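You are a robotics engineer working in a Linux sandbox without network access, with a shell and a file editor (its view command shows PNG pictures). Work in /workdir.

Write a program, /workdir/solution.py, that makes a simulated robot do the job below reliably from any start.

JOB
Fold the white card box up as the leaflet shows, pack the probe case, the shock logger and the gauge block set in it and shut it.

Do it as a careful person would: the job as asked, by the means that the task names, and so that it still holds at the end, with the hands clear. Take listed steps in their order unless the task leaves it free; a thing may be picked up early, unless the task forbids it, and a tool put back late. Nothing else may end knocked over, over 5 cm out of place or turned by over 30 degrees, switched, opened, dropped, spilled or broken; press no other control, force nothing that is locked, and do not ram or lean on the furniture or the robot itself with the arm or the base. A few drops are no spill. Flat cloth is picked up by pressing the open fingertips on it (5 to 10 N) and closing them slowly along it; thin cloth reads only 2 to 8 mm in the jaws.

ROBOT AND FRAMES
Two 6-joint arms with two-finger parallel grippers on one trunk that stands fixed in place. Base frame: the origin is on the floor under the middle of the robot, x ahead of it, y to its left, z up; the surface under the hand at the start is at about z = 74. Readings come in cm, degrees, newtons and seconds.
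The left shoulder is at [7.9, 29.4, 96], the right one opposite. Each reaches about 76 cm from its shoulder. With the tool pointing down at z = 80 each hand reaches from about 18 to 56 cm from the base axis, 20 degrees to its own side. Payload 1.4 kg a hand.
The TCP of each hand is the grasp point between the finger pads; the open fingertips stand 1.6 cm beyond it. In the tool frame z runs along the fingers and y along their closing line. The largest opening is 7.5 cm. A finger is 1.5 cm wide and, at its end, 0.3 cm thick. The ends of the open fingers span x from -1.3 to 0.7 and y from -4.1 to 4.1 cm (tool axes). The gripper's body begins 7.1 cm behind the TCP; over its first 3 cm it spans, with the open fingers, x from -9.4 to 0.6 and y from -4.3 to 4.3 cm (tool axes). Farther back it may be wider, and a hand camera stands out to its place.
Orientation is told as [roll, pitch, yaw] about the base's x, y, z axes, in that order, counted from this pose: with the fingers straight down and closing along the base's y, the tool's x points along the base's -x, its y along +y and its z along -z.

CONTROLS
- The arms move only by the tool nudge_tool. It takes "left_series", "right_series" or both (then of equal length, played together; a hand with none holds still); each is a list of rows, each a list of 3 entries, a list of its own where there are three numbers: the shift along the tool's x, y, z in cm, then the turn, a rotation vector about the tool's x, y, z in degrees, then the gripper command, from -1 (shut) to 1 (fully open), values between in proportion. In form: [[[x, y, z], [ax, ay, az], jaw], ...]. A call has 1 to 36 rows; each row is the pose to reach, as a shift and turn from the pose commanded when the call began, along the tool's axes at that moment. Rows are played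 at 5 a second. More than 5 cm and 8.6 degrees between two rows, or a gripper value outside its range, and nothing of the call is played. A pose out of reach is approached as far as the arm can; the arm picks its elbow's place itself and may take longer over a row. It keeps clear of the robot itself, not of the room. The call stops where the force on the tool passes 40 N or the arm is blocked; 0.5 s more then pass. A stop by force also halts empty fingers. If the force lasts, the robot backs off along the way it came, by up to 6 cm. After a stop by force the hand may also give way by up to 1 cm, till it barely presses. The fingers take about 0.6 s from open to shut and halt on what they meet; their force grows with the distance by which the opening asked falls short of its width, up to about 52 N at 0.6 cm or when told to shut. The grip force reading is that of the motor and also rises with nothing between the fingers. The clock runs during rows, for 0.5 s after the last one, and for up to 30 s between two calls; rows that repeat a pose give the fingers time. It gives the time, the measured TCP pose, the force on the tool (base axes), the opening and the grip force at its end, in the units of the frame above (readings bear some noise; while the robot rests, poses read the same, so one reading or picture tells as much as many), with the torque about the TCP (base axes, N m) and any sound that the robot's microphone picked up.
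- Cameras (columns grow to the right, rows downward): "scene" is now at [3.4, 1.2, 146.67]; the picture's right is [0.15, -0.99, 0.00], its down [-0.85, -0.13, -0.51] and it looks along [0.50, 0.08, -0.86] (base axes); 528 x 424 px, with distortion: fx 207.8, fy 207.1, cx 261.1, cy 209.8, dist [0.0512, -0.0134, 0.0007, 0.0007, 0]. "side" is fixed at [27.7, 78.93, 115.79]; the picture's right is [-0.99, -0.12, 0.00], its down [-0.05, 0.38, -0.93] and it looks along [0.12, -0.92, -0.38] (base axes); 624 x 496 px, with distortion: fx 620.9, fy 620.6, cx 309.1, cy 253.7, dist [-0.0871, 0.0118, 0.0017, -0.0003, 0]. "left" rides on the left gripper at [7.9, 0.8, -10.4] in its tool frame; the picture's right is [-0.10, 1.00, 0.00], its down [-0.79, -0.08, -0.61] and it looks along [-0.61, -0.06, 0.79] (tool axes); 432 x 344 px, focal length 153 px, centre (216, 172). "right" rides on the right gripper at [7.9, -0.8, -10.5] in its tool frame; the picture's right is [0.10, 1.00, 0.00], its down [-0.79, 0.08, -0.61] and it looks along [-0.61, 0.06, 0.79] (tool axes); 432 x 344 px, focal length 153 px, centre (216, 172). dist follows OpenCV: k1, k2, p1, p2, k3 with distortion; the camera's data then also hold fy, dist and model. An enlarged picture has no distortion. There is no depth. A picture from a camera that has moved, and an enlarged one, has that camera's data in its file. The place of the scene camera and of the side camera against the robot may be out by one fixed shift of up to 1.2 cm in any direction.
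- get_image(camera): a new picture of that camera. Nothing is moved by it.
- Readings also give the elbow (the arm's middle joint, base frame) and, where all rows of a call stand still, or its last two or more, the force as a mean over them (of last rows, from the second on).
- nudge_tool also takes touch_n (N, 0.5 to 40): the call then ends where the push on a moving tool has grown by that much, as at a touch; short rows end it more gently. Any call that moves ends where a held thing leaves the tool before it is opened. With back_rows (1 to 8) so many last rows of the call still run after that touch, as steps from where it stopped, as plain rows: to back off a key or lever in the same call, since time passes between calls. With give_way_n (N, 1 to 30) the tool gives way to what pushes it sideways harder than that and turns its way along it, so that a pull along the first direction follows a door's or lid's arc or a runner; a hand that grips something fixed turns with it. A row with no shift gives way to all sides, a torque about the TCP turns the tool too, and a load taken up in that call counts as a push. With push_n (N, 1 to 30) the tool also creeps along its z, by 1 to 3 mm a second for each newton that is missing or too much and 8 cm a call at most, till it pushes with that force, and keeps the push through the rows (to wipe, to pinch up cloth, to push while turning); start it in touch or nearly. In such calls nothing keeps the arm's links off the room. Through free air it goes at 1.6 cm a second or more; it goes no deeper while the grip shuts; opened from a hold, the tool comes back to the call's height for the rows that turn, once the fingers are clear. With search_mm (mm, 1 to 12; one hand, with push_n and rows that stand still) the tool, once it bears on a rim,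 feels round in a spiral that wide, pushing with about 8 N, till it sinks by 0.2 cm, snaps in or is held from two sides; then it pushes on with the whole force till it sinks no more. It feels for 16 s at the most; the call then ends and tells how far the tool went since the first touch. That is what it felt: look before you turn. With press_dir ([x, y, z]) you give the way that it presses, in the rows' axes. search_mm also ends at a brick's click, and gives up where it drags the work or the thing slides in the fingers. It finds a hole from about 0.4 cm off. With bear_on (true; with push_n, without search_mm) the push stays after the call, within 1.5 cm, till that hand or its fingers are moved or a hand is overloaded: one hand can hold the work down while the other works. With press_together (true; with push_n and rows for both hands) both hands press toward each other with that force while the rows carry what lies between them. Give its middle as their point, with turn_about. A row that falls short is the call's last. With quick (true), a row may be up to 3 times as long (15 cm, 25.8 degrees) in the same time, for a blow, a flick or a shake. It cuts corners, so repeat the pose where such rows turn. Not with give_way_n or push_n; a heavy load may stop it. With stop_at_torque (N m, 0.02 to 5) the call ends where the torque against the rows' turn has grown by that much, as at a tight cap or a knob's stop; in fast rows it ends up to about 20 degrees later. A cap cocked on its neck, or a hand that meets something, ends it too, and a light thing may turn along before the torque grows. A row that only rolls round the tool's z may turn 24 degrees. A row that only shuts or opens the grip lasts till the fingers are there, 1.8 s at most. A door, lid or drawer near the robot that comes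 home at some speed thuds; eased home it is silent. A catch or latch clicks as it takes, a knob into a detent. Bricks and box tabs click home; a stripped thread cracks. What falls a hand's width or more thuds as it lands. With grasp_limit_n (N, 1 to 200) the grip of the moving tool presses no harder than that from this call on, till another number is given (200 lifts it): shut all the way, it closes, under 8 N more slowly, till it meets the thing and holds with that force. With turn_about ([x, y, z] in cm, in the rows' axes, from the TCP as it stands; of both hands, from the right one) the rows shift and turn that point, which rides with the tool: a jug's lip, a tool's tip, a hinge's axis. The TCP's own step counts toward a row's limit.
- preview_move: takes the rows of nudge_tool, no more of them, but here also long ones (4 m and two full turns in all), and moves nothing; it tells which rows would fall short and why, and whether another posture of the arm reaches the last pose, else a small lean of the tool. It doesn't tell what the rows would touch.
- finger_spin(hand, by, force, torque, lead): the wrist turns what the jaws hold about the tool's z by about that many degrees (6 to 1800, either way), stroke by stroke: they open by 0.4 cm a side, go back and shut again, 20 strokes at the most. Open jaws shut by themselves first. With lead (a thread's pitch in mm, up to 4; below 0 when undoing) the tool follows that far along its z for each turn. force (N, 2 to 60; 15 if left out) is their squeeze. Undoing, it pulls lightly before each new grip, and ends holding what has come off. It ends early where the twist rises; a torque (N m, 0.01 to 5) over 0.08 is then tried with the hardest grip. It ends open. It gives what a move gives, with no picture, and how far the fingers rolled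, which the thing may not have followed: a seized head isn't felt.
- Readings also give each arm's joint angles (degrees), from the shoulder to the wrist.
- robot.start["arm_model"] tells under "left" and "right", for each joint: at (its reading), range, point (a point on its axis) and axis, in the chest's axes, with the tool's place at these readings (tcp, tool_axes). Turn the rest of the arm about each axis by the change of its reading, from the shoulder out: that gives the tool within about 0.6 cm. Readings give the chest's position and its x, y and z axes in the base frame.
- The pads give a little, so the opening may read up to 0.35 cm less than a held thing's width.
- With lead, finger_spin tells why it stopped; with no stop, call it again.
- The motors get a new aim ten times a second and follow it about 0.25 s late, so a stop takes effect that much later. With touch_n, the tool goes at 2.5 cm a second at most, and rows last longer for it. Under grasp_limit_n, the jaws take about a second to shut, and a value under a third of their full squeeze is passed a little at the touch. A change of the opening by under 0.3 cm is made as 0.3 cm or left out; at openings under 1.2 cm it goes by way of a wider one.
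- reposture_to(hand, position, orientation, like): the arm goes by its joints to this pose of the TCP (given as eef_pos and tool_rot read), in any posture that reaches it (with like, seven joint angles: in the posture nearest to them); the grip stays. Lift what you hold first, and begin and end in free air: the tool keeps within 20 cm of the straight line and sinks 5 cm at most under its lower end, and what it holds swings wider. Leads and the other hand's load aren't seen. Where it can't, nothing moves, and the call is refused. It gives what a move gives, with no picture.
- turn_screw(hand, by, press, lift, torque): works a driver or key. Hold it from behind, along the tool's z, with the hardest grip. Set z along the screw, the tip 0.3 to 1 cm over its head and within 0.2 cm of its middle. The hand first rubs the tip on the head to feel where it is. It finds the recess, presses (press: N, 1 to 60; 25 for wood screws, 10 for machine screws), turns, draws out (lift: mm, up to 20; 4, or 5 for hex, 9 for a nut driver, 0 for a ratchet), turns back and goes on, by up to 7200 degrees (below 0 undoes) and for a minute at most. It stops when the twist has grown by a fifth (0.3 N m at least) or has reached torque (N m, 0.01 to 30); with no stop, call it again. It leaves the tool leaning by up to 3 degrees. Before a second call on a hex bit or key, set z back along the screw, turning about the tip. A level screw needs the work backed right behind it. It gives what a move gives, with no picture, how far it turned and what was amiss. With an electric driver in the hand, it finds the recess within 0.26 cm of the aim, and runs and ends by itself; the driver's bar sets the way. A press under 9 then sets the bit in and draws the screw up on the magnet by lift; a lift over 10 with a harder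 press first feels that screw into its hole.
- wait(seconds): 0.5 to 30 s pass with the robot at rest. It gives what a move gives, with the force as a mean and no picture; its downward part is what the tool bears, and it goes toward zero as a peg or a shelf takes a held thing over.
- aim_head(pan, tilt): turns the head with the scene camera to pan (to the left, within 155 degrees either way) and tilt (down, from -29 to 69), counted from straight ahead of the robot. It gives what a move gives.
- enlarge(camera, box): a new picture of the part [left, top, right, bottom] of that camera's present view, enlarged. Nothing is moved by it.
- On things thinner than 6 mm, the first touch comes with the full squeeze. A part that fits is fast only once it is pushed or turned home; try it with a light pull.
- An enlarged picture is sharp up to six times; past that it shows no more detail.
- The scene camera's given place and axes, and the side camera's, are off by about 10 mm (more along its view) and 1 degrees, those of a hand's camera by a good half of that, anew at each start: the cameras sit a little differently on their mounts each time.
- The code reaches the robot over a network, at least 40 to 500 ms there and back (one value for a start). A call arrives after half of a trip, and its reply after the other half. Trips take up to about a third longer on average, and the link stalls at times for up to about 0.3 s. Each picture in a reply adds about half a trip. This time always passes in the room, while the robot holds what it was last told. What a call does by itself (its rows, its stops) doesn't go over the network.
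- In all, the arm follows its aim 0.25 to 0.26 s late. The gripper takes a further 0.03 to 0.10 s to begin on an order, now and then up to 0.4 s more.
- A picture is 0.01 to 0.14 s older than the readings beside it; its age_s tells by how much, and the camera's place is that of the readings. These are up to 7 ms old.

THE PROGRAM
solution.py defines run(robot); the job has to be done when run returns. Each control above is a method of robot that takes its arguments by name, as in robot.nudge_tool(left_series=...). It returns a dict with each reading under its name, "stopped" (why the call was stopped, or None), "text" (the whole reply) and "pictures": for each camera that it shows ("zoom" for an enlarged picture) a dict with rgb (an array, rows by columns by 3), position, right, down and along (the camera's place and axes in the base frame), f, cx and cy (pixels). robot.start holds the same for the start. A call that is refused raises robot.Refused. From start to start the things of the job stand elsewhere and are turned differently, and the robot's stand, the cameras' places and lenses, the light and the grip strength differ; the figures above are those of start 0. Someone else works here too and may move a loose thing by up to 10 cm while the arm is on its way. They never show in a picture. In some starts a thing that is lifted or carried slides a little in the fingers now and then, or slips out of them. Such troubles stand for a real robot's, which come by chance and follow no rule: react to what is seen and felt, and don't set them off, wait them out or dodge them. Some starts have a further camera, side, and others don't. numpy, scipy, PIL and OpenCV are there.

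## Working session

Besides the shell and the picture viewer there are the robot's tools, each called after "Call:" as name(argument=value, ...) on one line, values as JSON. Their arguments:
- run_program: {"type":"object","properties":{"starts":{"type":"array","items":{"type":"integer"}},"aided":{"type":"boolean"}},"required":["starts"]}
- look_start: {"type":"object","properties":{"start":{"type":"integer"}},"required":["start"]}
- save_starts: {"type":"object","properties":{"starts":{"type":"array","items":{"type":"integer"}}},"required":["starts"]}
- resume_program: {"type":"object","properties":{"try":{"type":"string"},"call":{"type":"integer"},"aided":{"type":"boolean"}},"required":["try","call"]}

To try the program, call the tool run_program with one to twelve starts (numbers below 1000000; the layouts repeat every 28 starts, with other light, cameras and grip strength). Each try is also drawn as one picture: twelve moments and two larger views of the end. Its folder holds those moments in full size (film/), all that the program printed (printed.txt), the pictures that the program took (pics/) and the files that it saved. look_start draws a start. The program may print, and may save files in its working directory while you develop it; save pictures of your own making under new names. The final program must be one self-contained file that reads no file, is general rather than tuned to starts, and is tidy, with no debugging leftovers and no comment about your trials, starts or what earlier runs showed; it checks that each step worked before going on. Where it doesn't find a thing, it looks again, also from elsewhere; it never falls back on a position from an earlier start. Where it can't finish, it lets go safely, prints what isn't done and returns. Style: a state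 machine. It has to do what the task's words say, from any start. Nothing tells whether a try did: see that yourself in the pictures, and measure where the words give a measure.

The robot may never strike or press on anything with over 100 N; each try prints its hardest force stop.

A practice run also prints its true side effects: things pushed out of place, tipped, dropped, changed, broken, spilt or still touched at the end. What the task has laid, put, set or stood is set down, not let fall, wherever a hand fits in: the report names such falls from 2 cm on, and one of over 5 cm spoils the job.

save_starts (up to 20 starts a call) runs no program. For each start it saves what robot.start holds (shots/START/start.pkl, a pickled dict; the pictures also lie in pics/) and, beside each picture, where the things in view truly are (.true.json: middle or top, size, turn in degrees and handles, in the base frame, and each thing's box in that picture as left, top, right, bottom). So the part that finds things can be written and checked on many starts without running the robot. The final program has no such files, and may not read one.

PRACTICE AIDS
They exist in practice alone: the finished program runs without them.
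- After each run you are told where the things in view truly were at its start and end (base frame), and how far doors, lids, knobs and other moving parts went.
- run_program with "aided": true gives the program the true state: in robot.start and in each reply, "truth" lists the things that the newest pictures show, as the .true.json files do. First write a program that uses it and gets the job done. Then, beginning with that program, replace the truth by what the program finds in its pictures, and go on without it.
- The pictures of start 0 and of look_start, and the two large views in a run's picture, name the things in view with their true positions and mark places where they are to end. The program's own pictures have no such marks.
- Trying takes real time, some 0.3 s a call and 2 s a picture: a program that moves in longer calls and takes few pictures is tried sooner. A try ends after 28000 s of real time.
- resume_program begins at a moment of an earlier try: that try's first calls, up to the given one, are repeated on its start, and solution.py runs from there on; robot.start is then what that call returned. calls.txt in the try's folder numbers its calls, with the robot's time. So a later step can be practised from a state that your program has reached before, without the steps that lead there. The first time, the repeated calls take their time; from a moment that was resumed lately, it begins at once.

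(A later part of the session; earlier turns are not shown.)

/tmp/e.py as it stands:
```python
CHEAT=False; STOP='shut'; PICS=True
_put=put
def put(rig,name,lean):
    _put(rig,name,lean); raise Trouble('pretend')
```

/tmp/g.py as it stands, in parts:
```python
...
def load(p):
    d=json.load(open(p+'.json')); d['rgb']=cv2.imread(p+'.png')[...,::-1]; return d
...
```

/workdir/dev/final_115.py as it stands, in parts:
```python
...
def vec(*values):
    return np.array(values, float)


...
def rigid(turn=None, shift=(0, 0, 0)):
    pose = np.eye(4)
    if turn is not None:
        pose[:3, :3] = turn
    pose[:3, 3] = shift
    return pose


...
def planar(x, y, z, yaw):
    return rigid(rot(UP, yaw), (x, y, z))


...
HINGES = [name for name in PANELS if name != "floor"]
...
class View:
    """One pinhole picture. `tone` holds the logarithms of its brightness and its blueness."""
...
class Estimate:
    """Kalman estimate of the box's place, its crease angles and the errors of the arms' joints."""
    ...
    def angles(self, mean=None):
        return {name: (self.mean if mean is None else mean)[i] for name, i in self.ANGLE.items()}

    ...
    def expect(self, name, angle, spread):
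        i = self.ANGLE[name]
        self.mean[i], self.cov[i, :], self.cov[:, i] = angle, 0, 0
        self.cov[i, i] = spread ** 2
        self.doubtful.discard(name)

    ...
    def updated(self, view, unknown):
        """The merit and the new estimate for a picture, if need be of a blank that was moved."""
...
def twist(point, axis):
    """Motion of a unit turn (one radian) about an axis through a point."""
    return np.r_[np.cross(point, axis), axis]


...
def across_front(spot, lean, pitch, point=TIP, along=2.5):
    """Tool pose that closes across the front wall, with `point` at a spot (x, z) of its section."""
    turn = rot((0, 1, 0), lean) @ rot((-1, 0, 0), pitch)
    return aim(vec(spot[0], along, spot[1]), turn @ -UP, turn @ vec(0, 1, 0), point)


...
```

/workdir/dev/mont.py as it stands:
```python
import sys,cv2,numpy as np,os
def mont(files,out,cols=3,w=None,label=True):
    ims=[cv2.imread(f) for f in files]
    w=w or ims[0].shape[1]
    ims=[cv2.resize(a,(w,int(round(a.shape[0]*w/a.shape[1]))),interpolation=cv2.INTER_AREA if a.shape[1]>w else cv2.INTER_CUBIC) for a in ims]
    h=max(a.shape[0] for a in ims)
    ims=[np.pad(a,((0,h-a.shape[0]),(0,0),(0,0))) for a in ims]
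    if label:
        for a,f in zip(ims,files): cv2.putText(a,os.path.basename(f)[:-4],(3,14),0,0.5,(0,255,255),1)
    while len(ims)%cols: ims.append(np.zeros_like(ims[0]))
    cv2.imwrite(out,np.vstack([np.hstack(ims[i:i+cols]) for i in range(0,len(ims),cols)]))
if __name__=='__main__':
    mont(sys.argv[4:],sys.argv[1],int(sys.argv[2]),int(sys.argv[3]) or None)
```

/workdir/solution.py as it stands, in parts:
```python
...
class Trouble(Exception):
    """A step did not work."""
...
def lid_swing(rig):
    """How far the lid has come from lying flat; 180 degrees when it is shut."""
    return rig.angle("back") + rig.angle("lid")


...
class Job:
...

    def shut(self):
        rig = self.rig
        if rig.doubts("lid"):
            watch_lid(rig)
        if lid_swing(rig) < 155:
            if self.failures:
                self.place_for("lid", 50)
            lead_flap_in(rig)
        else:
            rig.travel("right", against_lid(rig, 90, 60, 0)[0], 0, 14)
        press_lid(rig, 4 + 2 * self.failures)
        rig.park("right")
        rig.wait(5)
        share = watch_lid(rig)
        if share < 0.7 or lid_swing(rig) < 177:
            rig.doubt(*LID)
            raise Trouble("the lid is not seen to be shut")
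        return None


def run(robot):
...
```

```bash
cd /workdir && sed -n '/^class Estimate/,/^class [A-Z][a-z]*[:(]/p' solution.py | head -175; cat dev/afresh.py; cat dev/final.sh; cat dev/build.sh
```

```text
class Estimate:
    """Kalman estimate of the box's place, its crease angles and the errors of the arms' joints."""

    BOX = np.arange(3)
    ANGLE = {name: 3 + i for i, name in enumerate(HINGES)}
    ERROR = {"left": np.arange(17, 23), "right": np.arange(23, 29)}
    BLOOM = 29
    JOINT_ERROR = vec(0.7, 1.0, 1.0, 2.5, 2.5, 2.5)

    def __init__(self):
        self.mean = np.zeros(30)
        self.cov = np.diag(np.r_[[0.1] * 3, [0.3] * 14, self.JOINT_ERROR, self.JOINT_ERROR, 0.3] ** 2)
        self.slack = np.zeros(3)  # how far the box may have slid since it was last seen
        self.doubtful = set()  # creases that were worked on since then
        self.random = np.random.default_rng(0)

    def box(self, mean=None):
        x, y, yaw = (self.mean if mean is None else mean)[self.BOX]
        return planar(x, y, TABLE, yaw)

    def angles(self, mean=None):
        return {name: (self.mean if mean is None else mean)[i] for name, i in self.ANGLE.items()}

    def loosen(self, indices, spread):
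        self.cov[indices, indices] += np.square(spread)

    def expect(self, name, angle, spread):
        i = self.ANGLE[name]
        self.mean[i], self.cov[i, :], self.cov[:, i] = angle, 0, 0
        self.cov[i, i] = spread ** 2
        self.doubtful.discard(name)

    def trusted(self):
        return [name for name in PANELS if not self.doubtful.intersection(lineage(name))]

    def edges(self, view, mean, reach, only=None):
        camera = view.locate(mean[self.ERROR[view.source]])[0]
        return Edges(view, inverse(self.box(mean)) @ camera, self.angles(mean), reach, only or view.panels)

    def jacobian(self, view, mean, edges):
        """Pixels that each edge point moves along its normal for a unit of each unknown."""
        camera, twists = view.locate(mean[self.ERROR[view.source]])
        box, degree = self.box(mean), np.pi / 180
        points = apply(box, edges.points)
        flat = (edges.pixels - view.centre) / view.f
        pull = np.c_[edges.normals, -np.sum(edges.normals * flat, axis=1)] @ camera[:3, :3].T
        pull *= (view.f / edges.depth)[:, None]
        wrench = np.c_[pull, np.cross(points, pull)]
        jac = np.zeros((len(points), len(mean)))
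        jac[:, :2] = pull[:, :2]
        jac[:, 2] = wrench @ twist(box[:3, 3], UP) * degree
        poses = panel_poses(self.angles(mean))
        for name, i in self.ANGLE.items():
            point, axis = crease(name)
            pose = box @ poses[name]
            rides = np.isin(edges.names, riders(name))
            jac[rides, i] = wrench[rides] @ twist(apply(pose, point), pose[:3, :3] @ axis) * degree
        jac[:, self.ERROR[view.source]] = -wrench @ twists.T
        jac[:, self.BLOOM] = edges.polarity
        return jac

    def search(self, view, mean, cov, reach=24):
        """Coarse fit: draw states from the prior and keep narrowing on those that score best."""
        edges = self.edges(view, mean, reach)
        if len(edges.names) < 20:
            return mean
        values, vectors = np.linalg.eigh(cov)
        root = vectors * np.sqrt(np.maximum(values, 0))
        jac = self.jacobian(view, mean, edges) @ root / edges.STEP
        _, strength, ways = np.linalg.svd(jac, full_matrices=False)
        ways = ways[strength > 0.7 * np.sqrt(len(jac))]
        if not len(ways):
            return mean
        jac, rows = (jac @ ways.T).astype(np.float32), np.arange(len(jac))
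        centre, shape = np.zeros(len(ways)), np.eye(len(ways))
        for blur in (5.0, 4.0, 3.0, 2.0, 1.5):
            scores = cv2.GaussianBlur(edges.scores, (31, 1), blur, borderType=cv2.BORDER_CONSTANT)
            scores[:, [0, -1]] = 0
            draws = centre + self.random.standard_normal((800, len(ways))) @ shape.T
            index = np.clip(draws.astype(np.float32) @ jac.T + edges.reach + 0.5, 0, 2 * edges.reach)
            total = scores[rows, index.astype(int)] @ edges.weights - 0.25 * np.sum(draws ** 2, axis=1)
            elite = draws[np.argsort(-total)[:30]]
            centre = elite.mean(axis=0)
            shape = np.linalg.cholesky(0.9 * np.cov(elite.T).reshape(shape.shape) + 0.1 * shape @ shape.T)
        return mean + root @ ways.T @ centre

    def refine(self, view, mean, prior, cov, spreads=(6.0, 3.0, 1.5, 1.0)):
        """Robust least squares from `mean` on. Gives the state, its covariance and the last edges."""
        information = np.linalg.inv(cov)
        for spread in spreads:
            edges = self.edges(view, mean, 2 * spread + 2)
            if len(edges.names) < 20:
                return prior, cov, edges
            jac = self.jacobian(view, mean, edges)
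            shifts, scores = edges.best(spread * 1.5)
            step = np.zeros(len(mean))
            for _ in range(5):
                weights = 0.5 * edges.weights * scores / (1 + ((shifts - jac @ step) / (0.6 * spread)) ** 2) ** 2
                normal = information + jac.T @ (weights[:, None] * jac)
                step = np.linalg.solve(normal, jac.T @ (weights * shifts) + information @ (prior - mean))
            mean = mean + step
        return mean, np.linalg.inv(normal), edges

    def scan(self, view, mean, unknown):
        """The angles of some creases, out of those to be tried, at which their panels match the picture best.

        An ear that is turned in is seen almost edge on and has few edges to show, so it gets a start."""
        def score(angles):
            trial = mean.copy()
            trial[[self.ANGLE[name] for name in unknown]] = angles
            edges = self.edges(view, trial, 2, [panel for name in unknown for panel in riders(name)])
            turned_in = any("ear" in name and angle > 70 for name, angle in zip(unknown, angles))
            return np.sum(edges.weights * (edges.agreement() - 0.3)) + 4 * turned_in

        return dict(zip(unknown, max(itertools.product(*unknown.values()), key=score)))

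    def widened(self, factor):
        cov = self.cov.copy()
        cov[self.BOX, self.BOX] += (factor * self.slack) ** 2
        return cov

    def place(self, view):
        """Fit the view's panels; where the box may have slid, try other places until one fits."""
        around = [(np.cos(a), np.sin(a)) for a in np.arange(8) * np.pi / 4]
        offsets = [(0, 0)] + [(r * x, r * y) for r in (2.5, 5.0) for x, y in around if self.slack[0] > 0.4]
        best = (-np.inf, 0.0, self.mean)
        for offset in offsets:
            mean = self.mean.copy()
            mean[:2] += self.slack[:2] * offset
            mean, _, edges = self.refine(view, self.search(view, mean, self.widened(1)), self.mean, self.widened(3))
            share, amount = merit(edges)
            if share * amount > best[0]:
                best = (share * amount, share, mean)
            if best[1] > 0.8 and best[0] > 50:
                break
        return best[2]

    def fit(self, view, unknown):
        """The merit of a fit to a picture, the new estimate that it gives, and how far that is from this one."""
        new = copy.deepcopy(self)
        new.doubtful |= set(unknown)
        view.panels = new.trusted()
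        mean = new.place(view)
        for name, angle in new.scan(view, mean, unknown).items() if unknown else ():
            new.expect(name, angle, 6.0)
            mean[self.ANGLE[name]] = angle
        view.panels = new.trusted()
        prior, own = new.widened(3), np.r_[self.BOX, self.ERROR[view.source]]
        new.mean, new.cov, edges = new.refine(view, mean, new.mean, prior, (4.0, 2.5, 1.5, 1.0) if unknown else (1.5, 1.0))
        new.slack = np.zeros(3)
        step = (new.mean - self.mean)[own]
        return merit(edges)[0], new, step @ np.linalg.solve(prior[np.ix_(own, own)], step)

    def updated(self, view, unknown):
        """The merit and the new estimate for a picture, if need be of a blank that was moved."""
        share, new, surprise = self.fit(view, unknown)
        if (share < 0.82 or surprise > 10) and self.slack[0] < 1.5:
            loose = copy.copy(self)
            loose.slack = vec(1.5, 1.5, 4)
            moved = loose.fit(view, unknown)
            if moved[0] > max(0.65, share + (0.08 if surprise < 10 else -0.02)):
                return moved[:2]
        return share, new


def twist(point, axis):
    """Motion of a unit turn (one radian) about an axis through a point."""
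    return np.r_[np.cross(point, axis), axis]


def merit(edges):
    """Share of the expected edges that the picture bears out, and their amount."""
    found = np.sum(edges.weights * (edges.agreement() > 0.35))
    return found / (np.sum(edges.weights) + 5.0), found

# usage: re.py start state "python setup code on job,g" -> solution.py that begins afresh on a resumed clean run
import sys,pickle,base64,zlib,subprocess
s=pickle.load(open('/workdir/shots/%s/start.pkl'%sys.argv[1],'rb'))
s0={k:v for k,v in s.items() if k not in('pictures','truth','text')}
s0['pictures']={h:{k:v for k,v in s['pictures'][h].items() if k!='rgb'} for h in ('left','right')}
subprocess.run(['/workdir/dev/build.sh'])
open('/workdir/solution.py','a').write('''
def save(job,tag): say('==',tag)
S0=%r
def begin(robot):
    rb=Spy(robot); now=rb.start; rb.start=rb.start0=pickle.loads(zlib.decompress(base64.b64decode(S0))); job=JOB[0]=Job(rb); g=job.rig
    for a in g.arms.values(): a.note(now); a.command,a.asked,a.seen_at=a.pose,a.opening,a.q
    def setup(box,**A):
        g.estimate.mean[:3]=job.last_seen=vec(*box)
        for n in HINGES: g.estimate.expect(n,A.get(ABB[n].replace('+','p').replace('-','m'),0),1.5)
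    def first():
        job.withdraw(); g.estimate.slack=vec(1,1,2)
        for h in HANDS: g.calibrate(h)
        job.survey(30); job.free('left'); job.sight('left')
        if g.angle('back')<5: job.free('right'); job.sight('right')
        %s
        return job.%s
    first.__name__='find_blank'; job.find_blank=first
    %s
    return job
'''%(base64.b64encode(zlib.compress(pickle.dumps(s0))).decode(),sys.argv[4] if len(sys.argv)>4 else 'pass',sys.argv[2],sys.argv[3]))
#!/bin/bash
cd /workdir
cat dev/head.txt src/[a-x]_*.py | grep -v '^\s*DBG(' > solution.py
python3 -m py_compile solution.py && echo compiled
grep -n "DBG" solution.py
python3 -m pyflakes solution.py 2>/dev/null
wc -l solution.py
#!/bin/bash
# usage: build.sh [run_dir_prefix tag]
cd /workdir
cat src/[a-x]_*.py dev/x.py /tmp/e.py > solution.py
if [ -n "$1" ]; then R=$(ls -d runs/$1* | head -1); echo "CK='$(cat $R/ck_$2.b64)'" >> solution.py; echo $R $(grep "== checkpoint $2 " $R/log.txt); else echo "CK=None" >> solution.py; fi
python3 -m py_compile solution.py
```

```bash
cd /workdir && sed -n '/^class View/,/^class Edges/p' solution.py | head -90; grep -n "def fresh_view" -A22 solution.py; grep -n "def picture" -A22 solution.py; sed -n '/^class Job/,/def survey/p' solution.py | head -110; grep -n "def from_truth" -A16 dev/x.py; grep -n "def true_angles\|truth" dev/x.py | head
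```

```text
class View:
    """One pinhole picture. `tone` holds the logarithms of its brightness and its blueness."""

    def __init__(self, picture):
        self.rgb = np.asarray(picture["rgb"]).astype(np.float32)
        self.f, self.centre = picture["f"], vec(picture["cx"], picture["cy"]) - 0.5
        self.reported = camera_pose(picture)
        smooth = cv2.GaussianBlur(self.rgb, (0, 0), 0.5)
        self.light = smooth.mean(axis=2)
        self.tone = np.dstack([np.log(self.light + 8), 2.5 * np.log((smooth[..., 2] + 8) / (smooth[..., 0] + 8))])
        self.usable = np.zeros(self.light.shape, np.uint8)
        self.usable[3:-3, 3:-3] = 1
        self.panels = list(PANELS)

    def project(self, camera, points):
        """Pixels and depths of points given in the frame that `camera` is given in."""
        local = (np.asarray(points, float) - camera[:3, 3]) @ camera[:3, :3]
        depth = np.maximum(local[..., 2], 1e-3)
        return self.centre + self.f * local[..., :2] / depth[..., None], local[..., 2]

    def rays(self, camera, pixels):
        flat = (np.asarray(pixels, float) - self.centre) / self.f
        return np.concatenate([flat, np.ones(flat.shape[:-1] + (1,))], axis=-1) @ camera[:3, :3].T

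    def hide(self, camera, hull):
        """Mark the picture of a convex body as unusable."""
        pixels, depth = self.project(camera, hull)
        if np.all(depth > 0.5):
            outline = cv2.convexHull(np.clip(pixels, -4000, 4000).round().astype(np.int32))
            cv2.fillConvexPoly(self.usable, outline, 0)
            cv2.polylines(self.usable, [outline], True, 0, 5)

    @staticmethod
    def sample(image, pixels):
        pixels = pixels.astype(np.float32)
        return cv2.remap(image, pixels[..., 0], pixels[..., 1], cv2.INTER_LINEAR, borderValue=0)


def hand_hulls(opening):
    """Convex bodies (tool frame) that cover the fingers and the gripper's body."""
    half = max(4.5, opening / 2 + 2.7)
    hulls = [np.array([(x, y, z) for x, z in ((-0.5, -5.6), (-9.6, -4.2), (-9.6, -9), (-1.5, -9))
                       for y in (-half, half)])]
    for s in (1, -1):
        sections = ((0.7, 1.7, 0.35), (-0.6, 1.7, 0.35), (0.7, -5.6, 2.5), (-9.4, -4.2, 1.0), (-6, -5.6, 2.5))
        hulls.append(np.array([(x, s * (opening / 2 + t), z) for x, z, thick in sections for t in (0, thick)]))
    return hulls


WRIST_HULLS = [np.array([(x, y, z) for x in xs for y in (-half, half) for z in zs])
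               for xs, half, zs in (((-8, 0), 4, (-9, -24)), ((0, 10), 2, (-10.5, -14)))]


class Edges:
972:    def fresh_view(self, hand):
973-        """A new picture; the errors of the joints may have changed with the way that they went since the last."""
974-        arm, view = self.arms[hand], self.picture(hand)
975-        travel = np.abs(arm.q - arm.seen_at).max()
976-        self.estimate.loosen(Estimate.ERROR[hand], Estimate.JOINT_ERROR * min(0.3, 0.08 + travel / 200))
977-        arm.seen_at = arm.q
978-        goods = np.any(list(goods_masks(view.rgb).values()), axis=0).astype(np.uint8)
979-        view.usable &= 1 - cv2.dilate(cv2.morphologyEx(goods, cv2.MORPH_OPEN, disc(2)), disc(2))
980-        return view
981-
982-    def glance(self, hand, unknown=None):
983-        """Fit the blank to a new picture and give the merit. `unknown` has the angles to try for some creases.
984-
985-        A picture that disagrees with the readings is taken again, as the arm may still have been swinging."""
986-        for last in (False, True):
987-            share, estimate = self.estimate.updated(self.fresh_view(hand), unknown or {})
988-            arm = self.arms[hand]
989-            seen = arm.chain.forward(arm.q + estimate.mean[Estimate.ERROR[hand]])[0]
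990-            if last or share > 0.6 and gap(seen, self.tool(hand))[1] < 1.2:
991-                break
992-            self.wait(0.5)
993-        if share > self.FOUND:
994-            self.estimate = estimate
946:    def picture(self, hand):
947-        return self.hand_view(hand, self.call("get_image", camera=hand)["pictures"][hand])
948-
949-    def overview(self):
950-        """The whole work place through the head camera, with both arms out of the way; each time from another angle."""
951-        self.park(*HANDS)
952-        self.call("aim_head", pan=next(self.pans), tilt=58)
953-        view = View(self.call("get_image", camera="scene")["pictures"]["scene"])
954-        pixels = view.project(view.reported, [(x, y, TABLE) for x in (18, 72) for y in (-58, 42)])[0]
955-        pixels = np.clip(pixels, 0, view.light.shape[::-1]).astype(int)
956-        box = [*pixels.min(axis=0).tolist(), *pixels.max(axis=0).tolist()]
957-        return View(self.call("enlarge", camera="scene", box=box)["pictures"]["zoom"])
958-
959-    def calibrate(self, hand):
960-        """Try to find where a hand's camera sits, from the fingertips in its own picture."""
961-        arm, sightings = self.arms[hand], []
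962-        view = self.hand_view(hand, self.call("enlarge", camera=hand, box=[136, 96, 296, 224])["pictures"]["zoom"])
963-        for s in (1, -1):
964-            pixel = find_apex(view, view.mount, arm.opening, s)
965-            if pixel is None:
966-                return
967-            sightings.append((view, view.mount, finger_apex(arm.opening, s), pixel))
968-        shift, misfit = mount_shift(sightings)
class Job:
    """The state machine. Each state does one step, checks it and gives the next state."""

    TRIES = 6

    def __init__(self, robot):
        self.rig = Rig(robot)
        self.holds = {}
        self.packed = []
        self.last_seen = None  # where the box was before the latest trouble
        self.visits = []
        self.failures = 0  # earlier visits to the present state, counted up to three

    def run(self):
        state = self.find_blank
        while state:
            step, visit = state.__name__.replace("_", " "), (state.__name__, len(self.packed))
            self.failures = min(self.visits.count(visit), 3)
            self.visits.append(visit)
            if self.visits.count(visit) > self.TRIES:
                break
            try:
                state = state()
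            except FAULTS as trouble:
                print("Could not %s: %s." % (step, trouble))
                if state != self.find_blank:
                    self.last_seen = self.rig.estimate.mean[Estimate.BOX]
                if not any(self.attempt(self.recover, turn) for turn in (30, 30, 69)):
                    break
        self.attempt(self.withdraw)
        print("Not done: %s, and all steps after it." % step if state else "The box is folded, packed and shut.")

    # -- helpers

    def release(self, *hands):
        for hand in hands:
            if self.holds.pop(hand, None) is not None:
                self.rig.let_go(hand, max(4.5, self.rig.arms[hand].opening))

    def free(self, hand):
        """Give one hand the whole box to itself."""
        self.release(*HANDS)
        self.rig.park(OTHER[hand])

    def hold(self, hand, pose, force):
        if self.holds.get(hand) != pose.tolist():
            self.free(hand)
            self.holds[hand] = pose.tolist()
            hold(self.rig, hand, pose, force)

    def place_for(self, step, effort=3.0):
        for _ in range(3):
            goal = choose_place(self.rig, step, effort)[0]
            if goal is None:
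                return
            self.free("right")
            slide(self.rig, goal, standing_sides(self.rig))

    def survey(self, turn):
13:        if r.get('truth'): s.fresh=set()
14:        for t in r.get('truth') or []:
20:            m=[l for l in r.get('text','').split('\n') if not l.startswith(('t:','left_','right_','chest','head pan','taken','stops so far','left joints allow','right joints allow','truth')) and 'times; it has' not in l and 'as much as was asked' not in l and l.strip()]
85:        rb.start0={k:v for k,v in robot.start.items() if k not in('pictures','truth','text')}; rb.start0['pictures']={h:{k:v for k,v in robot.start['pictures'][h].items() if k!='rgb'} for h in HANDS}; JOB[0]=Job(rb); return JOB[0]
```

```bash
cd /workdir && cat > dev/lidswing.py <<'E'
import sys,glob,os
exec(open('/workdir/dev/final_115.py').read())
import json
def loadpic(f):
    d=json.load(open(f+'.json')); d['rgb']=cv2.imread(f+'.png')[...,::-1]; return d
for r in sorted(sum((glob.glob('runs/%s_start*'%n) for n in sys.argv[1:]),[])):
    fs=sorted(glob.glob(r+'/pics/*_left.png'),key=lambda f:int(os.path.basename(f).split('_')[0]))
    pic=loadpic(fs[-1][:-4]); v=View(pic); v.source='left'
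    def locate(e,v=v):
        c=rigid(Rotation.from_rotvec(e[3:],degrees=True).as_matrix()@v.reported[:3,:3],v.reported[:3,3]+e[:3])
        return c,np.array([np.r_[a,0,0,0] for a in np.eye(3)]+[twist(c[:3,3],a)*np.pi/180 for a in np.eye(3)])
    v.locate=locate
    v.usable[175:]=0
    nominal=across_front((14,11.5),35,20,along=0.5)@rigid(np.array([[-0.10,1,0],[-0.79,-0.08,-0.61],[-0.61,-0.06,0.79]]).T,vec(7.9,0.8,-10.4))
    B=v.reported@np.linalg.inv(nominal); yaw=np.degrees(np.arctan2(B[1,0],B[0,0]))
    c=v.reported[:3,3]-planar(0,0,0,yaw)[:3,:3]@nominal[:3,3]
    best=None
    for L in (93,89):
        e=Estimate(); e.mean[:3]=c[0],c[1],yaw; e.slack=vec(1,1,3)
        for n in HINGES: e.expect(n,90,2)
        e.expect('back',87.5,1); e.expect('lid',L,5)
        s,new=e.updated(v,{})
        if best is None or s>best[0]: best=(s,new)
    s,new=best; a=new.angles()
    print(r,'merit %.2f swing %.1f (back %.1f lid %.1f flap %.0f)'%(s,a['back']+a['lid'],a['back'],a['lid'],a['flap']),flush=True)
E
time python3 dev/lidswing.py 115 110 097 098
```

```text
runs/097_start112 merit 0.80 swing 179.6 (back 87.4 lid 92.2 flap 90)
runs/097_start113 merit 0.80 swing 179.5 (back 87.6 lid 91.9 flap 90)
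runs/097_start114 merit 0.85 swing 179.6 (back 87.6 lid 92.0 flap 90)
runs/097_start115 merit 0.95 swing 179.8 (back 87.8 lid 92.0 flap 90)
runs/097_start116 merit 0.92 swing 180.8 (back 87.9 lid 92.9 flap 90)
runs/097_start117 merit 0.89 swing 180.1 (back 87.6 lid 92.5 flap 90)
runs/097_start118 merit 0.88 swing 180.2 (back 87.6 lid 92.6 flap 90)
runs/097_start119 merit 0.84 swing 180.0 (back 87.6 lid 92.4 flap 90)
runs/097_start120 merit 0.93 swing 179.9 (back 87.6 lid 92.4 flap 90)
runs/097_start121 merit 0.86 swing 180.1 (back 87.5 lid 92.6 flap 90)
runs/097_start122 merit 0.81 swing 179.4 (back 87.4 lid 92.1 flap 90)
runs/097_start123 merit 0.83 swing 179.8 (back 87.5 lid 92.3 flap 90)
runs/098_start124 merit 0.90 swing 179.9 (back 87.5 lid 92.3 flap 90)
runs/098_start125 merit 0.85 swing 179.6 (back 87.5 lid 92.1 flap 90)
runs/098_start126 merit 0.97 swing 179.7 (back 87.6 lid 92.2 flap 90)
runs/098_start127 merit 0.94 swing 180.2 (back 87.7 lid 92.5 flap 90)
runs/098_start128 merit 0.82 swing 179.8 (back 87.3 lid 92.5 flap 90)
runs/098_start129 merit 0.86 swing 180.0 (back 87.6 lid 92.5 flap 90)
runs/098_start130 merit 0.86 swing 179.7 (back 87.6 lid 92.1 flap 90)
runs/098_start131 merit 0.59 swing 182.0 (back 87.7 lid 94.3 flap 90)
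runs/098_start132 merit 0.88 swing 179.9 (back 87.6 lid 92.3 flap 90)
runs/098_start133 merit 0.81 swing 179.8 (back 87.4 lid 92.4 flap 90)
runs/098_start134 merit 0.10 swing 177.5 (back 87.4 lid 90.2 flap 90)
runs/098_start135 merit 0.88 swing 179.8 (back 87.8 lid 92.0 flap 90)
runs/110_start136 merit 0.95 swing 180.0 (back 87.5 lid 92.5 flap 90)
runs/110_start137 merit 0.84 swing 179.5 (back 87.5 lid 92.1 flap 90)
runs/110_start138 merit 0.95 swing 180.2 (back 87.5 lid 92.7 flap 90)
runs/110_start139 merit 0.87 swing 180.1 (back 87.6 lid 92.4 flap 90)
runs/110_start140 merit 0.94 swing 180.4 (back 87.6 lid 92.8 flap 90)
runs/110_start141 merit 0.92 swing 180.1 (back 87.6 lid 92.5 flap 90)
runs/110_start142 merit 0.69 swing 179.9 (back 87.4 lid 92.5 flap 90)
runs/110_start143 merit 0.75 swing 179.4 (back 87.3 lid 92.1 flap 90)
runs/110_start144 merit 0.92 swing 181.0 (back 87.6 lid 93.4 flap 90)
runs/110_start145 merit 0.97 swing 180.0 (back 87.6 lid 92.3 flap 90)
runs/110_start159 merit 0.91 swing 180.1 (back 87.5 lid 92.6 flap 90)
runs/110_start162 merit 0.89 swing 179.7 (back 87.6 lid 92.1 flap 90)
runs/115_start146 merit 0.93 swing 179.8 (back 87.6 lid 92.2 flap 90)
runs/115_start147 merit 0.89 swing 180.4 (back 87.5 lid 92.9 flap 90)
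runs/115_start148 merit 0.96 swing 178.4 (back 87.3 lid 91.1 flap 90)
runs/115_start149 merit 0.83 swing 180.0 (back 87.4 lid 92.6 flap 90)
runs/115_start150 merit 0.82 swing 179.6 (back 87.7 lid 91.9 flap 90)
runs/115_start151 merit 0.87 swing 179.6 (back 87.5 lid 92.1 flap 90)
runs/115_start152 merit 0.95 swing 180.6 (back 87.7 lid 93.0 flap 90)
runs/115_start153 merit 0.94 swing 180.5 (back 87.9 lid 92.7 flap 90)
runs/115_start154 merit 0.85 swing 179.6 (back 87.5 lid 92.1 flap 90)
runs/115_start155 merit 0.93 swing 177.6 (back 87.4 lid 90.2 flap 90)
runs/115_start156 merit 0.75 swing 179.7 (back 87.4 lid 92.3 flap 90)
runs/115_start157 merit 0.89 swing 180.1 (back 87.5 lid 92.7 flap 90)
real	0m39.678s
user	1m12.328s
sys	0m0.133s
```

```bash
cd /workdir && grep -ln "def shut" src/*.py && python3 - <<'E'
import glob
f=[f for f in glob.glob('src/*.py') if 'def shut(self)' in open(f).read()][0]
s=open(f).read()
old='''            raise Trouble("the lid is not seen to be shut")
        return None
'''
new='''            raise Trouble("the lid is not seen to be shut")
        stands_proud = lid_swing(rig) < 179
        return self.shut if stands_proud and self.failures < 2 else None
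'''
assert s.count(old)==1
open(f,'w').write(s.replace(old,new))
print(s[s.index('    def shut(self)'):])
E
sed -n '/def survey/,/def find_blank/p' solution.py; cat /tmp/e.py | head -30; ls shots | tr '\n' ' '; grep -rn "afresh" ~/.bash_history 2>/dev/null | tail -3; grep -n "ABB=" dev/x.py
```

```text
src/h_job.py
    def shut(self):
        rig = self.rig
        if rig.doubts("lid"):
            watch_lid(rig)
        if lid_swing(rig) < 155:
            if self.failures:
                self.place_for("lid", 50)
            lead_flap_in(rig)
        else:
            rig.travel("right", against_lid(rig, 90, 60, 0)[0], 0, 14)
        press_lid(rig, 4 + 2 * self.failures)
        rig.park("right")
        rig.wait(5)
        share = watch_lid(rig)
        DBG("end")
        if share < 0.7 or lid_swing(rig) < 177:
            rig.doubt(*LID)
            raise Trouble("the lid is not seen to be shut")
        return None


def run(robot):
    Job(robot).run()

    def survey(self, turn):
        """Find the box (turned by up to so much), the tray and the leaflet from above, then the box from a hand."""
        rig, plan = self.rig, Plan(self.rig.overview())
        near, radius, least = (vec(*BEST_PLACE[:2, 3], 89), 26, 0.4) if self.last_seen is None else (self.last_seen, 13, 0.25)
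        shapes = [{**rig.estimate.angles(), **dict(zip(LID, shape))} for shape in ((), *(SHUT + AJAR) * rig.doubts("lid"))]
        score, place, angles = max(((*plan.find(angles, near, radius, turn), angles) for angles in shapes),
                                   key=lambda found: found[0])
        if score < least:
            raise Trouble("the box is not in view")
        plan.chart(planar(place[0], place[1], TABLE, place[2]), angles)
        rig.plan, rig.estimate.mean[Estimate.BOX] = plan, place
        rig.disturb(1.8, 3)
        self.sight("left" if rig.doubts("back") or rig.angle("back") > 5 else "right")
        plan.offset = place[:2] - rig.estimate.mean[:2]

    def sight(self, hand):
        """Look down on the box with one hand, from further spots if need be, and check that hand's camera."""
        rig, arm = self.rig, self.rig.arms[hand]
        ahead = 0 if hand == "right" else 10 if len(self.packed) < len(BERTHS) else 16
        for x, height in ((0, 12), (-3, 16), (3, 10)):
            spot = vec(ahead + x, 0, height)
            azimuth, distance = rig.bearing(hand, spot)
            rig.travel(hand, leaning(spot, azimuth, np.clip(3 * (distance - 40), 0, 45), azimuth), OPEN, spot[2])
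            if not arm.calibrated:
                rig.calibrate(hand)
            if arm.calibrated and rig.glance(hand) > 0.55:
                return
        raise Trouble("the box is not where it was")

    def search(self, name):
        """Look for one of the goods with the left hand's camera, over the table and in the box."""
        rig = self.rig
        spots = [inverse(rig.box()) @ leaning(vec(x, y, TABLE + 16), 160, 15, 160) for x, y in ((38, 18), (50, 18), (28, 18))]
        for pose in spots + [leaning(vec(x, 0, 12), 0, 20, 0) for x in (14, 3)]:
            rig.travel("left", pose, OPEN, 12)
            places = spot_goods(rig, [name])
            if places:
                return places
        raise Trouble("the %s is not in view" % name)

    @staticmethod
    def attempt(action, *arguments):
        try:
            action(*arguments)
        except FAULTS as trouble:
            print("Could not %s: %s." % (action.__name__, trouble))
            return False
        return True

    def withdraw(self):
        """Take both hands off the work and out of the way."""
        self.holds = {}
        for hand in HANDS:
            if apply(self.rig.local(hand), TIP)[2] < 8:
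                self.rig.let_go(hand, min(OPEN, self.rig.arms[hand].opening + 2))
        self.rig.park(*HANDS)

    def recover(self, turn):
        self.withdraw()
        self.survey(turn)

    def raise_flap(self, name, least):
        """Fold a side or a wing up so that it stays at an angle."""
        flap = Straddle(self.rig, name)
        flap.fold(50)
        for _ in range(3):
            if flap.angle() >= least:
                return
            flap.overbend(*CRUSH[name[:-1]])
        if flap.angle() < least - 4:
            raise Trouble("the %s springs back" % name)

    def square_sides(self):
        """Pinch each side upright: one that leans outward lets the front wall run past it."""
        for side in ("side+", "side-"):
            self.free("right")
            slide(self.rig, self.rig.estimate.mean[Estimate.BOX], [side])
            if self.rig.angle(side) < 78:
                raise Trouble("the %s leans outward" % side)

    def grip(self):
        if self.holds.get("left") != "front wall":
            self.free("left")
            self.holds["left"] = "front wall"
            grip_front(self.rig)

    def turn_in(self, hand, ear):
        for final in (155, 160, 165):
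            fold_ear(self.rig, hand, ear, final)
            if self.rig.angle(ear) >= 84:
                return
        if self.rig.angle(ear) < 80:
            raise Trouble("the %s springs back" % ear)

    # -- states

    def find_blank(self):
CHEAT=False; STOP='shut'; PICS=True
_put=put
def put(rig,name,lean):
    _put(rig,name,lean); raise Trouble('pretend')
0 1 10 11 12 13 131 134 14 15 16 162 17 18 19 2 20 21 22 23 24 25 26 27 3 4 5 6 7 8 9 9:ABB={'side+':'s+','side-':'s-','front ear+':'fe+','front ear-':'fe-','back ear+':'be+','back ear-':'be-','front':'F','top':'T','inner':'I','back':'B','lid':'L','flap':'fl','wing+':'w+','wing-':'w-'}
```

Call:
save_starts(starts=[155])

```text
shots/155: start.pkl, pics/000_scene.true.json, pics/000_right.true.json, pics/000_left.true.json, pics/000_side.true.json
```

```bash
cd /workdir && sed -n 60,130p dev/x.py | cut -c1-260; sed -i "s/a\['flap'\]),flush=True)/a['flap']),new.mean[:3].round(1),flush=True)/" dev/lidswing.py && python3 dev/lidswing.py 115 | grep "155\|148"; tail -2 runs/115_start148/calls.txt
```

```text
def sight_goods(view,camera,name):
    r=_sight_goods(view,camera,name); t=JOB[0].rig.robot.T.get(name)
    if t: say('   goods',name,t['centre'],t['yaw'],t['tilt'],'err',None if r is None else (np.round(r[:2]-t['centre'][:2],1),round((r[2]-t['yaw']+90)%180-90)))
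    return r
class Stop(Exception): pass
def save(job,tag):
    g=job.rig; P=copy.copy(g.plan)
    if P is not None:
        P.view=copy.copy(P.view); P.view.rgb=P.view.rgb.astype(np.uint8); P.view.light=P.view.tone=P.rgb=P.wood=P.pale=None; P.view=P.view.__dict__; P.maps={k:m.astype(np.float16) for k,m in P.maps.items()}; P=P.__dict__
    d=dict(arms=armstate(g),E=g.estimate.__dict__,start=g.robot.start0,n=g.robot.n,T=g.robot.T,plan=P,clicks=g.clicks,job={k:v for k,v in job.__dict__.items() if k!='rig'},state=tag)
    open('ck_%s.b64'%tag,'wb').write(base64.b64encode(zlib.compress(pickle.dumps(d)))); say('== checkpoint',tag,'call',g.robot.n,'t',int(g.robot.t),'real',int(time.time()-T0))
def DBG(text,picture=True):
    job=JOB[0]; g=job.rig
    if not picture and hasattr(Job,text):
        if text not in job.__dict__.setdefault('seen_states',[]): job.seen_states.append(text); save(job,text)
        else: say('== again',text)
        if text==STOP: raise Stop()
        return
    if picture and PICS:
        g.robot.get_image(camera='scene')
        say('%d #%d %s:'%(g.robot.t,g.robot.n,text),*(hand(g,h) for h in HANDS if apply(g.local(h),TIP)[2]<20),ang(g).split('|')[1])
    else: say('%d #%d %s'%(g.robot.t,g.robot.n,text))
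def begin(robot):
    rb=Spy(robot)
    if not CK:
        rb.start0={k:v for k,v in robot.start.items() if k not in('pictures','truth','text')}; rb.start0['pictures']={h:{k:v for k,v in robot.start['pictures'][h].items() if k!='rgb'} for h in HANDS}; JOB[0]=Job(rb); return JOB[0]
    d=pickle.loads(zlib.decompress(base64.b64decode(CK))); rb.start=rb.start0=d['start']; job=JOB[0]=Job(rb); g=job.rig; rb.n=d['n']; rb.T=d['T']; g.clicks=d['clicks']
    for h,a in g.arms.items(): a.__dict__.update(d['arms'][h])
    g.estimate.__dict__.update(d['E']); job.__dict__.update(d['job']); job.seen_states=[]; job.packed=list(job.packed)
    if d['plan']:
        g.plan=Plan.__new__(Plan); g.plan.__dict__.update(d['plan']); v=View.__new__(View); v.__dict__.update(g.plan.view); v.rgb=v.rgb.astype(np.float32); g.plan.view=v
    job.find_blank=getattr(job,d['state']); return job
def run(robot):
    job=begin(robot)
    try: job.run()
    except Stop: pass
    except Exception: say(traceback.format_exc()); print(traceback.format_exc()[-400:])
    say('real',int(time.time()-T0),'t',int(job.rig.robot.t))
runs/115_start148 merit 0.96 swing 178.4 (back 87.3 lid 91.1 flap 90) [39.  -9.8 89.2]
runs/115_start155 merit 0.93 swing 177.6 (back 87.4 lid 90.2 flap 90) [ 41.2 -10.3  91.1]
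613 1484.0 s get_image
614 1488.6 s nudge_tool
```

```bash
cd /workdir && echo "CHEAT=False; STOP=None; PICS=True" > /tmp/e.py && python3 dev/afresh.py 155 shut "setup((41.2,-10.3,91.1),**{'sp':90,'sm':90,'fep':90,'fem':90,'bep':90,'bem':90,'F':90,'T':90,'I':90,'B':87.5,'L':91,'fl':90,'wp':90,'wm':90}); job.packed=list(BERTHS)" "job.free('left'); watch_lid(g); say('swing before',lid_swing(g)); job.visits.append(('shut',3))" && python3 -m py_compile solution.py && tail -22 solution.py | cut -c1-200
```

```text
    say('real',int(time.time()-T0),'t',int(job.rig.robot.t))
CHEAT=False; STOP=None; PICS=True
CK=None

def save(job,tag): say('==',tag)
S0='eJzNVltMFFcY5ipClaoQFS90faFLFYQS5FLpnKp1qEQUKNi04Lrsnt2ZuuyMs7PcDCkPJUI7CY1OH2qpxdKmMVWwtknpg5kttkmN1lT7gG0aAyW2UKzaNL40JvbMuexNcPGt5wHOnv//zvnP9//ff6Y76d2jS+Pw6NKtWopPlWQZOvVqLV7V+Tg6tCUe6FJtELps
def begin(robot):
    rb=Spy(robot); now=rb.start; rb.start=rb.start0=pickle.loads(zlib.decompress(base64.b64decode(S0))); job=JOB[0]=Job(rb); g=job.rig
    for a in g.arms.values(): a.note(now); a.command,a.asked,a.seen_at=a.pose,a.opening,a.q
    def setup(box,**A):
        g.estimate.mean[:3]=job.last_seen=vec(*box)
        for n in HINGES: g.estimate.expect(n,A.get(ABB[n].replace('+','p').replace('-','m'),0),1.5)
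    def first():
        job.withdraw(); g.estimate.slack=vec(1,1,2)
        for h in HANDS: g.calibrate(h)
        job.survey(30); job.free('left'); job.sight('left')
        if g.angle('back')<5: job.free('right'); job.sight('right')
        job.free('left'); watch_lid(g); say('swing before',lid_swing(g)); job.visits.append(('shut',3))
        return job.shut
    first.__name__='find_blank'; job.find_blank=first
    setup((41.2,-10.3,91.1),**{'sp':90,'sm':90,'fep':90,'fem':90,'bep':90,'bem':90,'F':90,'T':90,'I':90,'B':87.5,'L':91,'fl':90,'wp':90,'wm':90}); job.packed=list(BERTHS)
    return job
```

Call:
resume_program(try="115_start155", call=541)

```text
start 155: the program ran to its end; ended at 1232 s after 46 calls; force stops 0; side effects: none; picture: runs/117_start155/film.png
truly, at the start (base frame, cm): white card box middle [42.9, -13.9, 74.1], turned 169.0 degrees; probe case middle [54.1, 21.4, 75.4], turned 84.0 degrees; white card box inside top [42.9, -14.0, 74.3], turned 169.0 degrees; shock logger middle [61.8, 21.0, 75.4], turned 91.0 degrees; gauge block set middle [46.4, 21.8, 75.3], turned 89.0 degrees; white card box right side middle [31.5, -11.6, 74.1], turned to 0.0 degrees (shut 90.0, open 0.0); white card box right back ear middle [29.5, -22.0, 74.1], turned to 0.0 degrees (shut 90.0, open 0.0); white card box back wall middle [40.9, -24.3, 74.1], turned to -0.0 degrees (shut 90.0, open 0.0); white card box right front ear middle [33.6, -1.1, 74.1], turned to -0.0 degrees (shut 90.0, open 0.0); white card box front wall middle [45.0, -3.4, 74.1], turned to -0.0 degrees (shut 90.0, open 0.0); white card box right lid wing middle [28.5, -32.5, 74.1], turned to 0.0 degrees (shut 90.0, open 0.0); white card box lid middle [38.9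, -34.2, 74.1], turned to 0.0 degrees (shut 90.0, open 0.0); white card box left side middle [54.3, -16.1, 74.1], turned to 0.0 degrees (shut 90.0, open 0.0); white card box wall top middle [45.5, -0.7, 74.1], turned to -0.0 degrees (shut 90.0, open 0.0); white card box left back ear middle [52.3, -26.5, 74.1], turned to 0.0 degrees (shut 90.0, open 0.0); white card box inner wall middle [46.0, 2.0, 74.1], turned to 0.0 degrees (shut 90.0, open 0.0)
truly, at the end (base frame, cm): white card box middle [41.8, -8.5, 74.1], turned 180.0 degrees; probe case middle [47.0, -9.5, 75.3], turned 89.0 degrees; white card box inside top [41.8, -8.6, 74.3], turned 180.0 degrees; shock logger middle [42.4, -8.8, 75.3], turned 89.0 degrees; gauge block set middle [36.7, -9.0, 75.2], turned 90.0 degrees
truly, parts that move: white card box right side turns from 90 (shut) to 0 (open) degrees: 0 at the start, 0 to 148.6 on the way, 89.6 at the end; white card box right back ear turns from 90 (shut) to 0 (open) degrees: 0 at the start, -29.2 to 152.6 on the way, 89.4 at the end; white card box back wall turns from 90 (shut) to 0 (open) degrees: -0 at the start, -0.5 to 90.5 on the way, 87.4 at the end; white card box right front ear turns from 90 (shut) to 0 (open) degrees: -0 at the start, -28.7 to 151.9 on the way, 89.6 at the end; white card box front wall turns from 90 (shut) to 0 (open) degrees: -0 at the start, -0.1 to 90.5 on the way, 89.5 at the end; white card box right lid wing turns from 90 (shut) to 0 (open) degrees: 0 at the start, 0 to 158.9 on the way, 93.3 at the end; white card box lid turns from 90 (shut) to 0 (open) degrees: 0 at the start, -0.6 to 93.3 on the way, 91.7 at the end; white card box left side turns from 90 (shut) to 0 (open) degrees: 0 at the start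, 0 to 150.2 on the way, 89.6 at the end
The box is folded, packed and shut.
```

```bash
cd /workdir && cut -c1-200 runs/117_start155/log.txt | tail -20; python3 dev/lidswing.py 117; L=$(ls runs/117_start155/pics/*_left.png | sort -t/ -k4 -n | tail -1); python3 dev/mont.py /tmp/a.png 2 640 runs/115_start155/pics/594_left.png $L
```

```text
1156 #5 survey [ 42.  -11.2  91.1] 0.87
1160 #6 lag [-0.   0.6 -0.6  0.4  0.1  0. ]
1163 #10 look l m0.96 twice box 40.0 -9.7 y90 | F=91 T=90 I=90 B=87 L=91 fl=90 s+=92 fe+=90 be+=90 w+=90 s-=90 fe-=90 be-=90 w-=90
1164 #12 look l m0.95 box 39.8 -9.6 y89 | F=91 T=90 I=90 B=87 L=91 fl=90 s+=92 fe+=90 be+=90 w+=90 s-=90 fe-=90 be-=90 w-=90
1168 #13 lag [ 0.3 -0.6  0.2 -0.6  0.5  0.9]
1170 #18 tell [0.89 0.89]: l [17.3  0.7  9.1] [11.1  0.7 13.3] w7.5 g0 F[-1 -1  0]  F=91 T=90 I=90 B=87 L=91 fl=90 s+=92 fe+=90 be+=90 w+=90 s-=90 fe-=90 be-=90 w-=90
   told box 40.1 -9.7 y90 | F=91 T=90 I=90 B=86 L=93 fl=87 s+=92 fe+=90 be+=90 w+=90 s-=91 fe-=90 be-=90 w-=90
swing before 178.3774621175682
== shut
1181 #21 lid down: l [17.2  1.   9. ] [11.1  1.  13.4] w7.5 g0 F[-1  0  0] r [2.9 1.7 5.8] [2.9 1.7 5.8] w0.0 g39 F[-2  1  9]  F=91 T=90 I=90 B=86 L=93 fl=87 s+=92 fe+=90 be+=90 w+=90 s-=91 fe-=90 be-
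1198 #30 tell [0.92 0.92]: l [17.3  0.7  9.2] [11.1  0.6 13.6] w7.5 g0 F[ 0  0 -1]  F=91 T=90 I=90 B=86 L=93 fl=87 s+=92 fe+=90 be+=90 w+=90 s-=91 fe-=90 be-=90 w-=90
   told box 40.3 -9.4 y89 | F=91 T=90 I=90 B=85 L=93 fl=87 s+=93 fe+=90 be+=90 w+=90 s-=91 fe-=90 be-=90 w-=90
1198 #31 end: l [16.9  1.2  9.2] [10.8  1.  13.6] w7.5 g0 F[ 0  0 -1]  F=91 T=90 I=90 B=85 L=93 fl=87 s+=93 fe+=90 be+=90 w+=90 s-=91 fe-=90 be-=90 w-=90
== again shut
1209 #34 lid down: l [16.9  1.1  9.3] [10.7  1.  13.6] w7.5 g0 F[0 1 0] r [2.8 1.8 5.7] [2.8 1.8 5.7] w0.0 g44 F[-2  1 12]  F=91 T=90 I=90 B=85 L=93 fl=87 s+=93 fe+=90 be+=90 w+=90 s-=91 fe-=90 be-=90
1225 #39 lag [-0.4  0.7 -0.4  0.3 -0.7 -0.9]
1227 #44 tell [0.95 0.94]: l [17.   0.6  9.7] [10.9  0.5 14. ] w7.5 g0 F[0 1 0]  F=91 T=90 I=90 B=85 L=93 fl=87 s+=93 fe+=90 be+=90 w+=90 s-=91 fe-=90 be-=90 w-=90
   told box 41.0 -8.8 y89 | F=91 T=90 I=90 B=84 L=95 fl=87 s+=94 fe+=90 be+=90 w+=90 s-=91 fe-=90 be-=90 w-=90
1227 #45 end: l [16.3  1.4  9.7] [10.2  1.3 14. ] w7.5 g0 F[0 1 0]  F=91 T=90 I=90 B=84 L=95 fl=87 s+=94 fe+=90 be+=90 w+=90 s-=91 fe-=90 be-=90 w-=90
real 785 t 1232
runs/117_start155 merit 0.94 swing 178.1 (back 87.3 lid 90.8 flap 90) [42.1 -9.1 89.4]
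```

View /tmp/a.png

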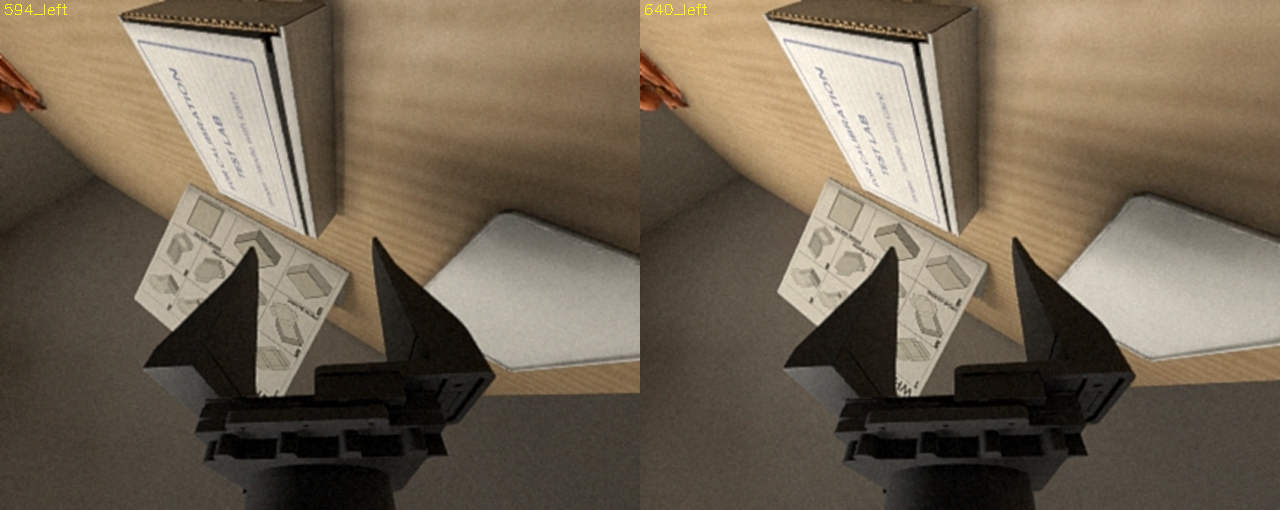

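```bash
cd /workdir && cp src_114/h_job.py src/h_job.py && diff -rq src src_114 | grep -v pycache; dev/final.sh; cmp solution.py dev/final_115.py && cmp solution.py runs/115_start157/solution.py && echo "identical to the tested version"; for r in runs/115_start*; do echo "$r: $(tr '\n' ' ' < $r/printed.txt | cut -c1-220)"; done
```

```text
compiled
2310 solution.py
identical to the tested version
runs/115_start146: Could not fold wings and flap: the wing+ does not rise. The box is folded, packed and shut. 
runs/115_start147: The box is folded, packed and shut. 
runs/115_start148: The box is folded, packed and shut. 
runs/115_start149: The box is folded, packed and shut. 
runs/115_start150: The box is folded, packed and shut. 
runs/115_start151: The box is folded, packed and shut. 
runs/115_start152: The box is folded, packed and shut. 
runs/115_start153: The box is folded, packed and shut. 
runs/115_start154: The box is folded, packed and shut. 
runs/115_start155: The box is folded, packed and shut. 
runs/115_start156: Could not pack: the gauge block set slipped in the grip. The box is folded, packed and shut. 
runs/115_start157: The box is folded, packed and shut. 
```

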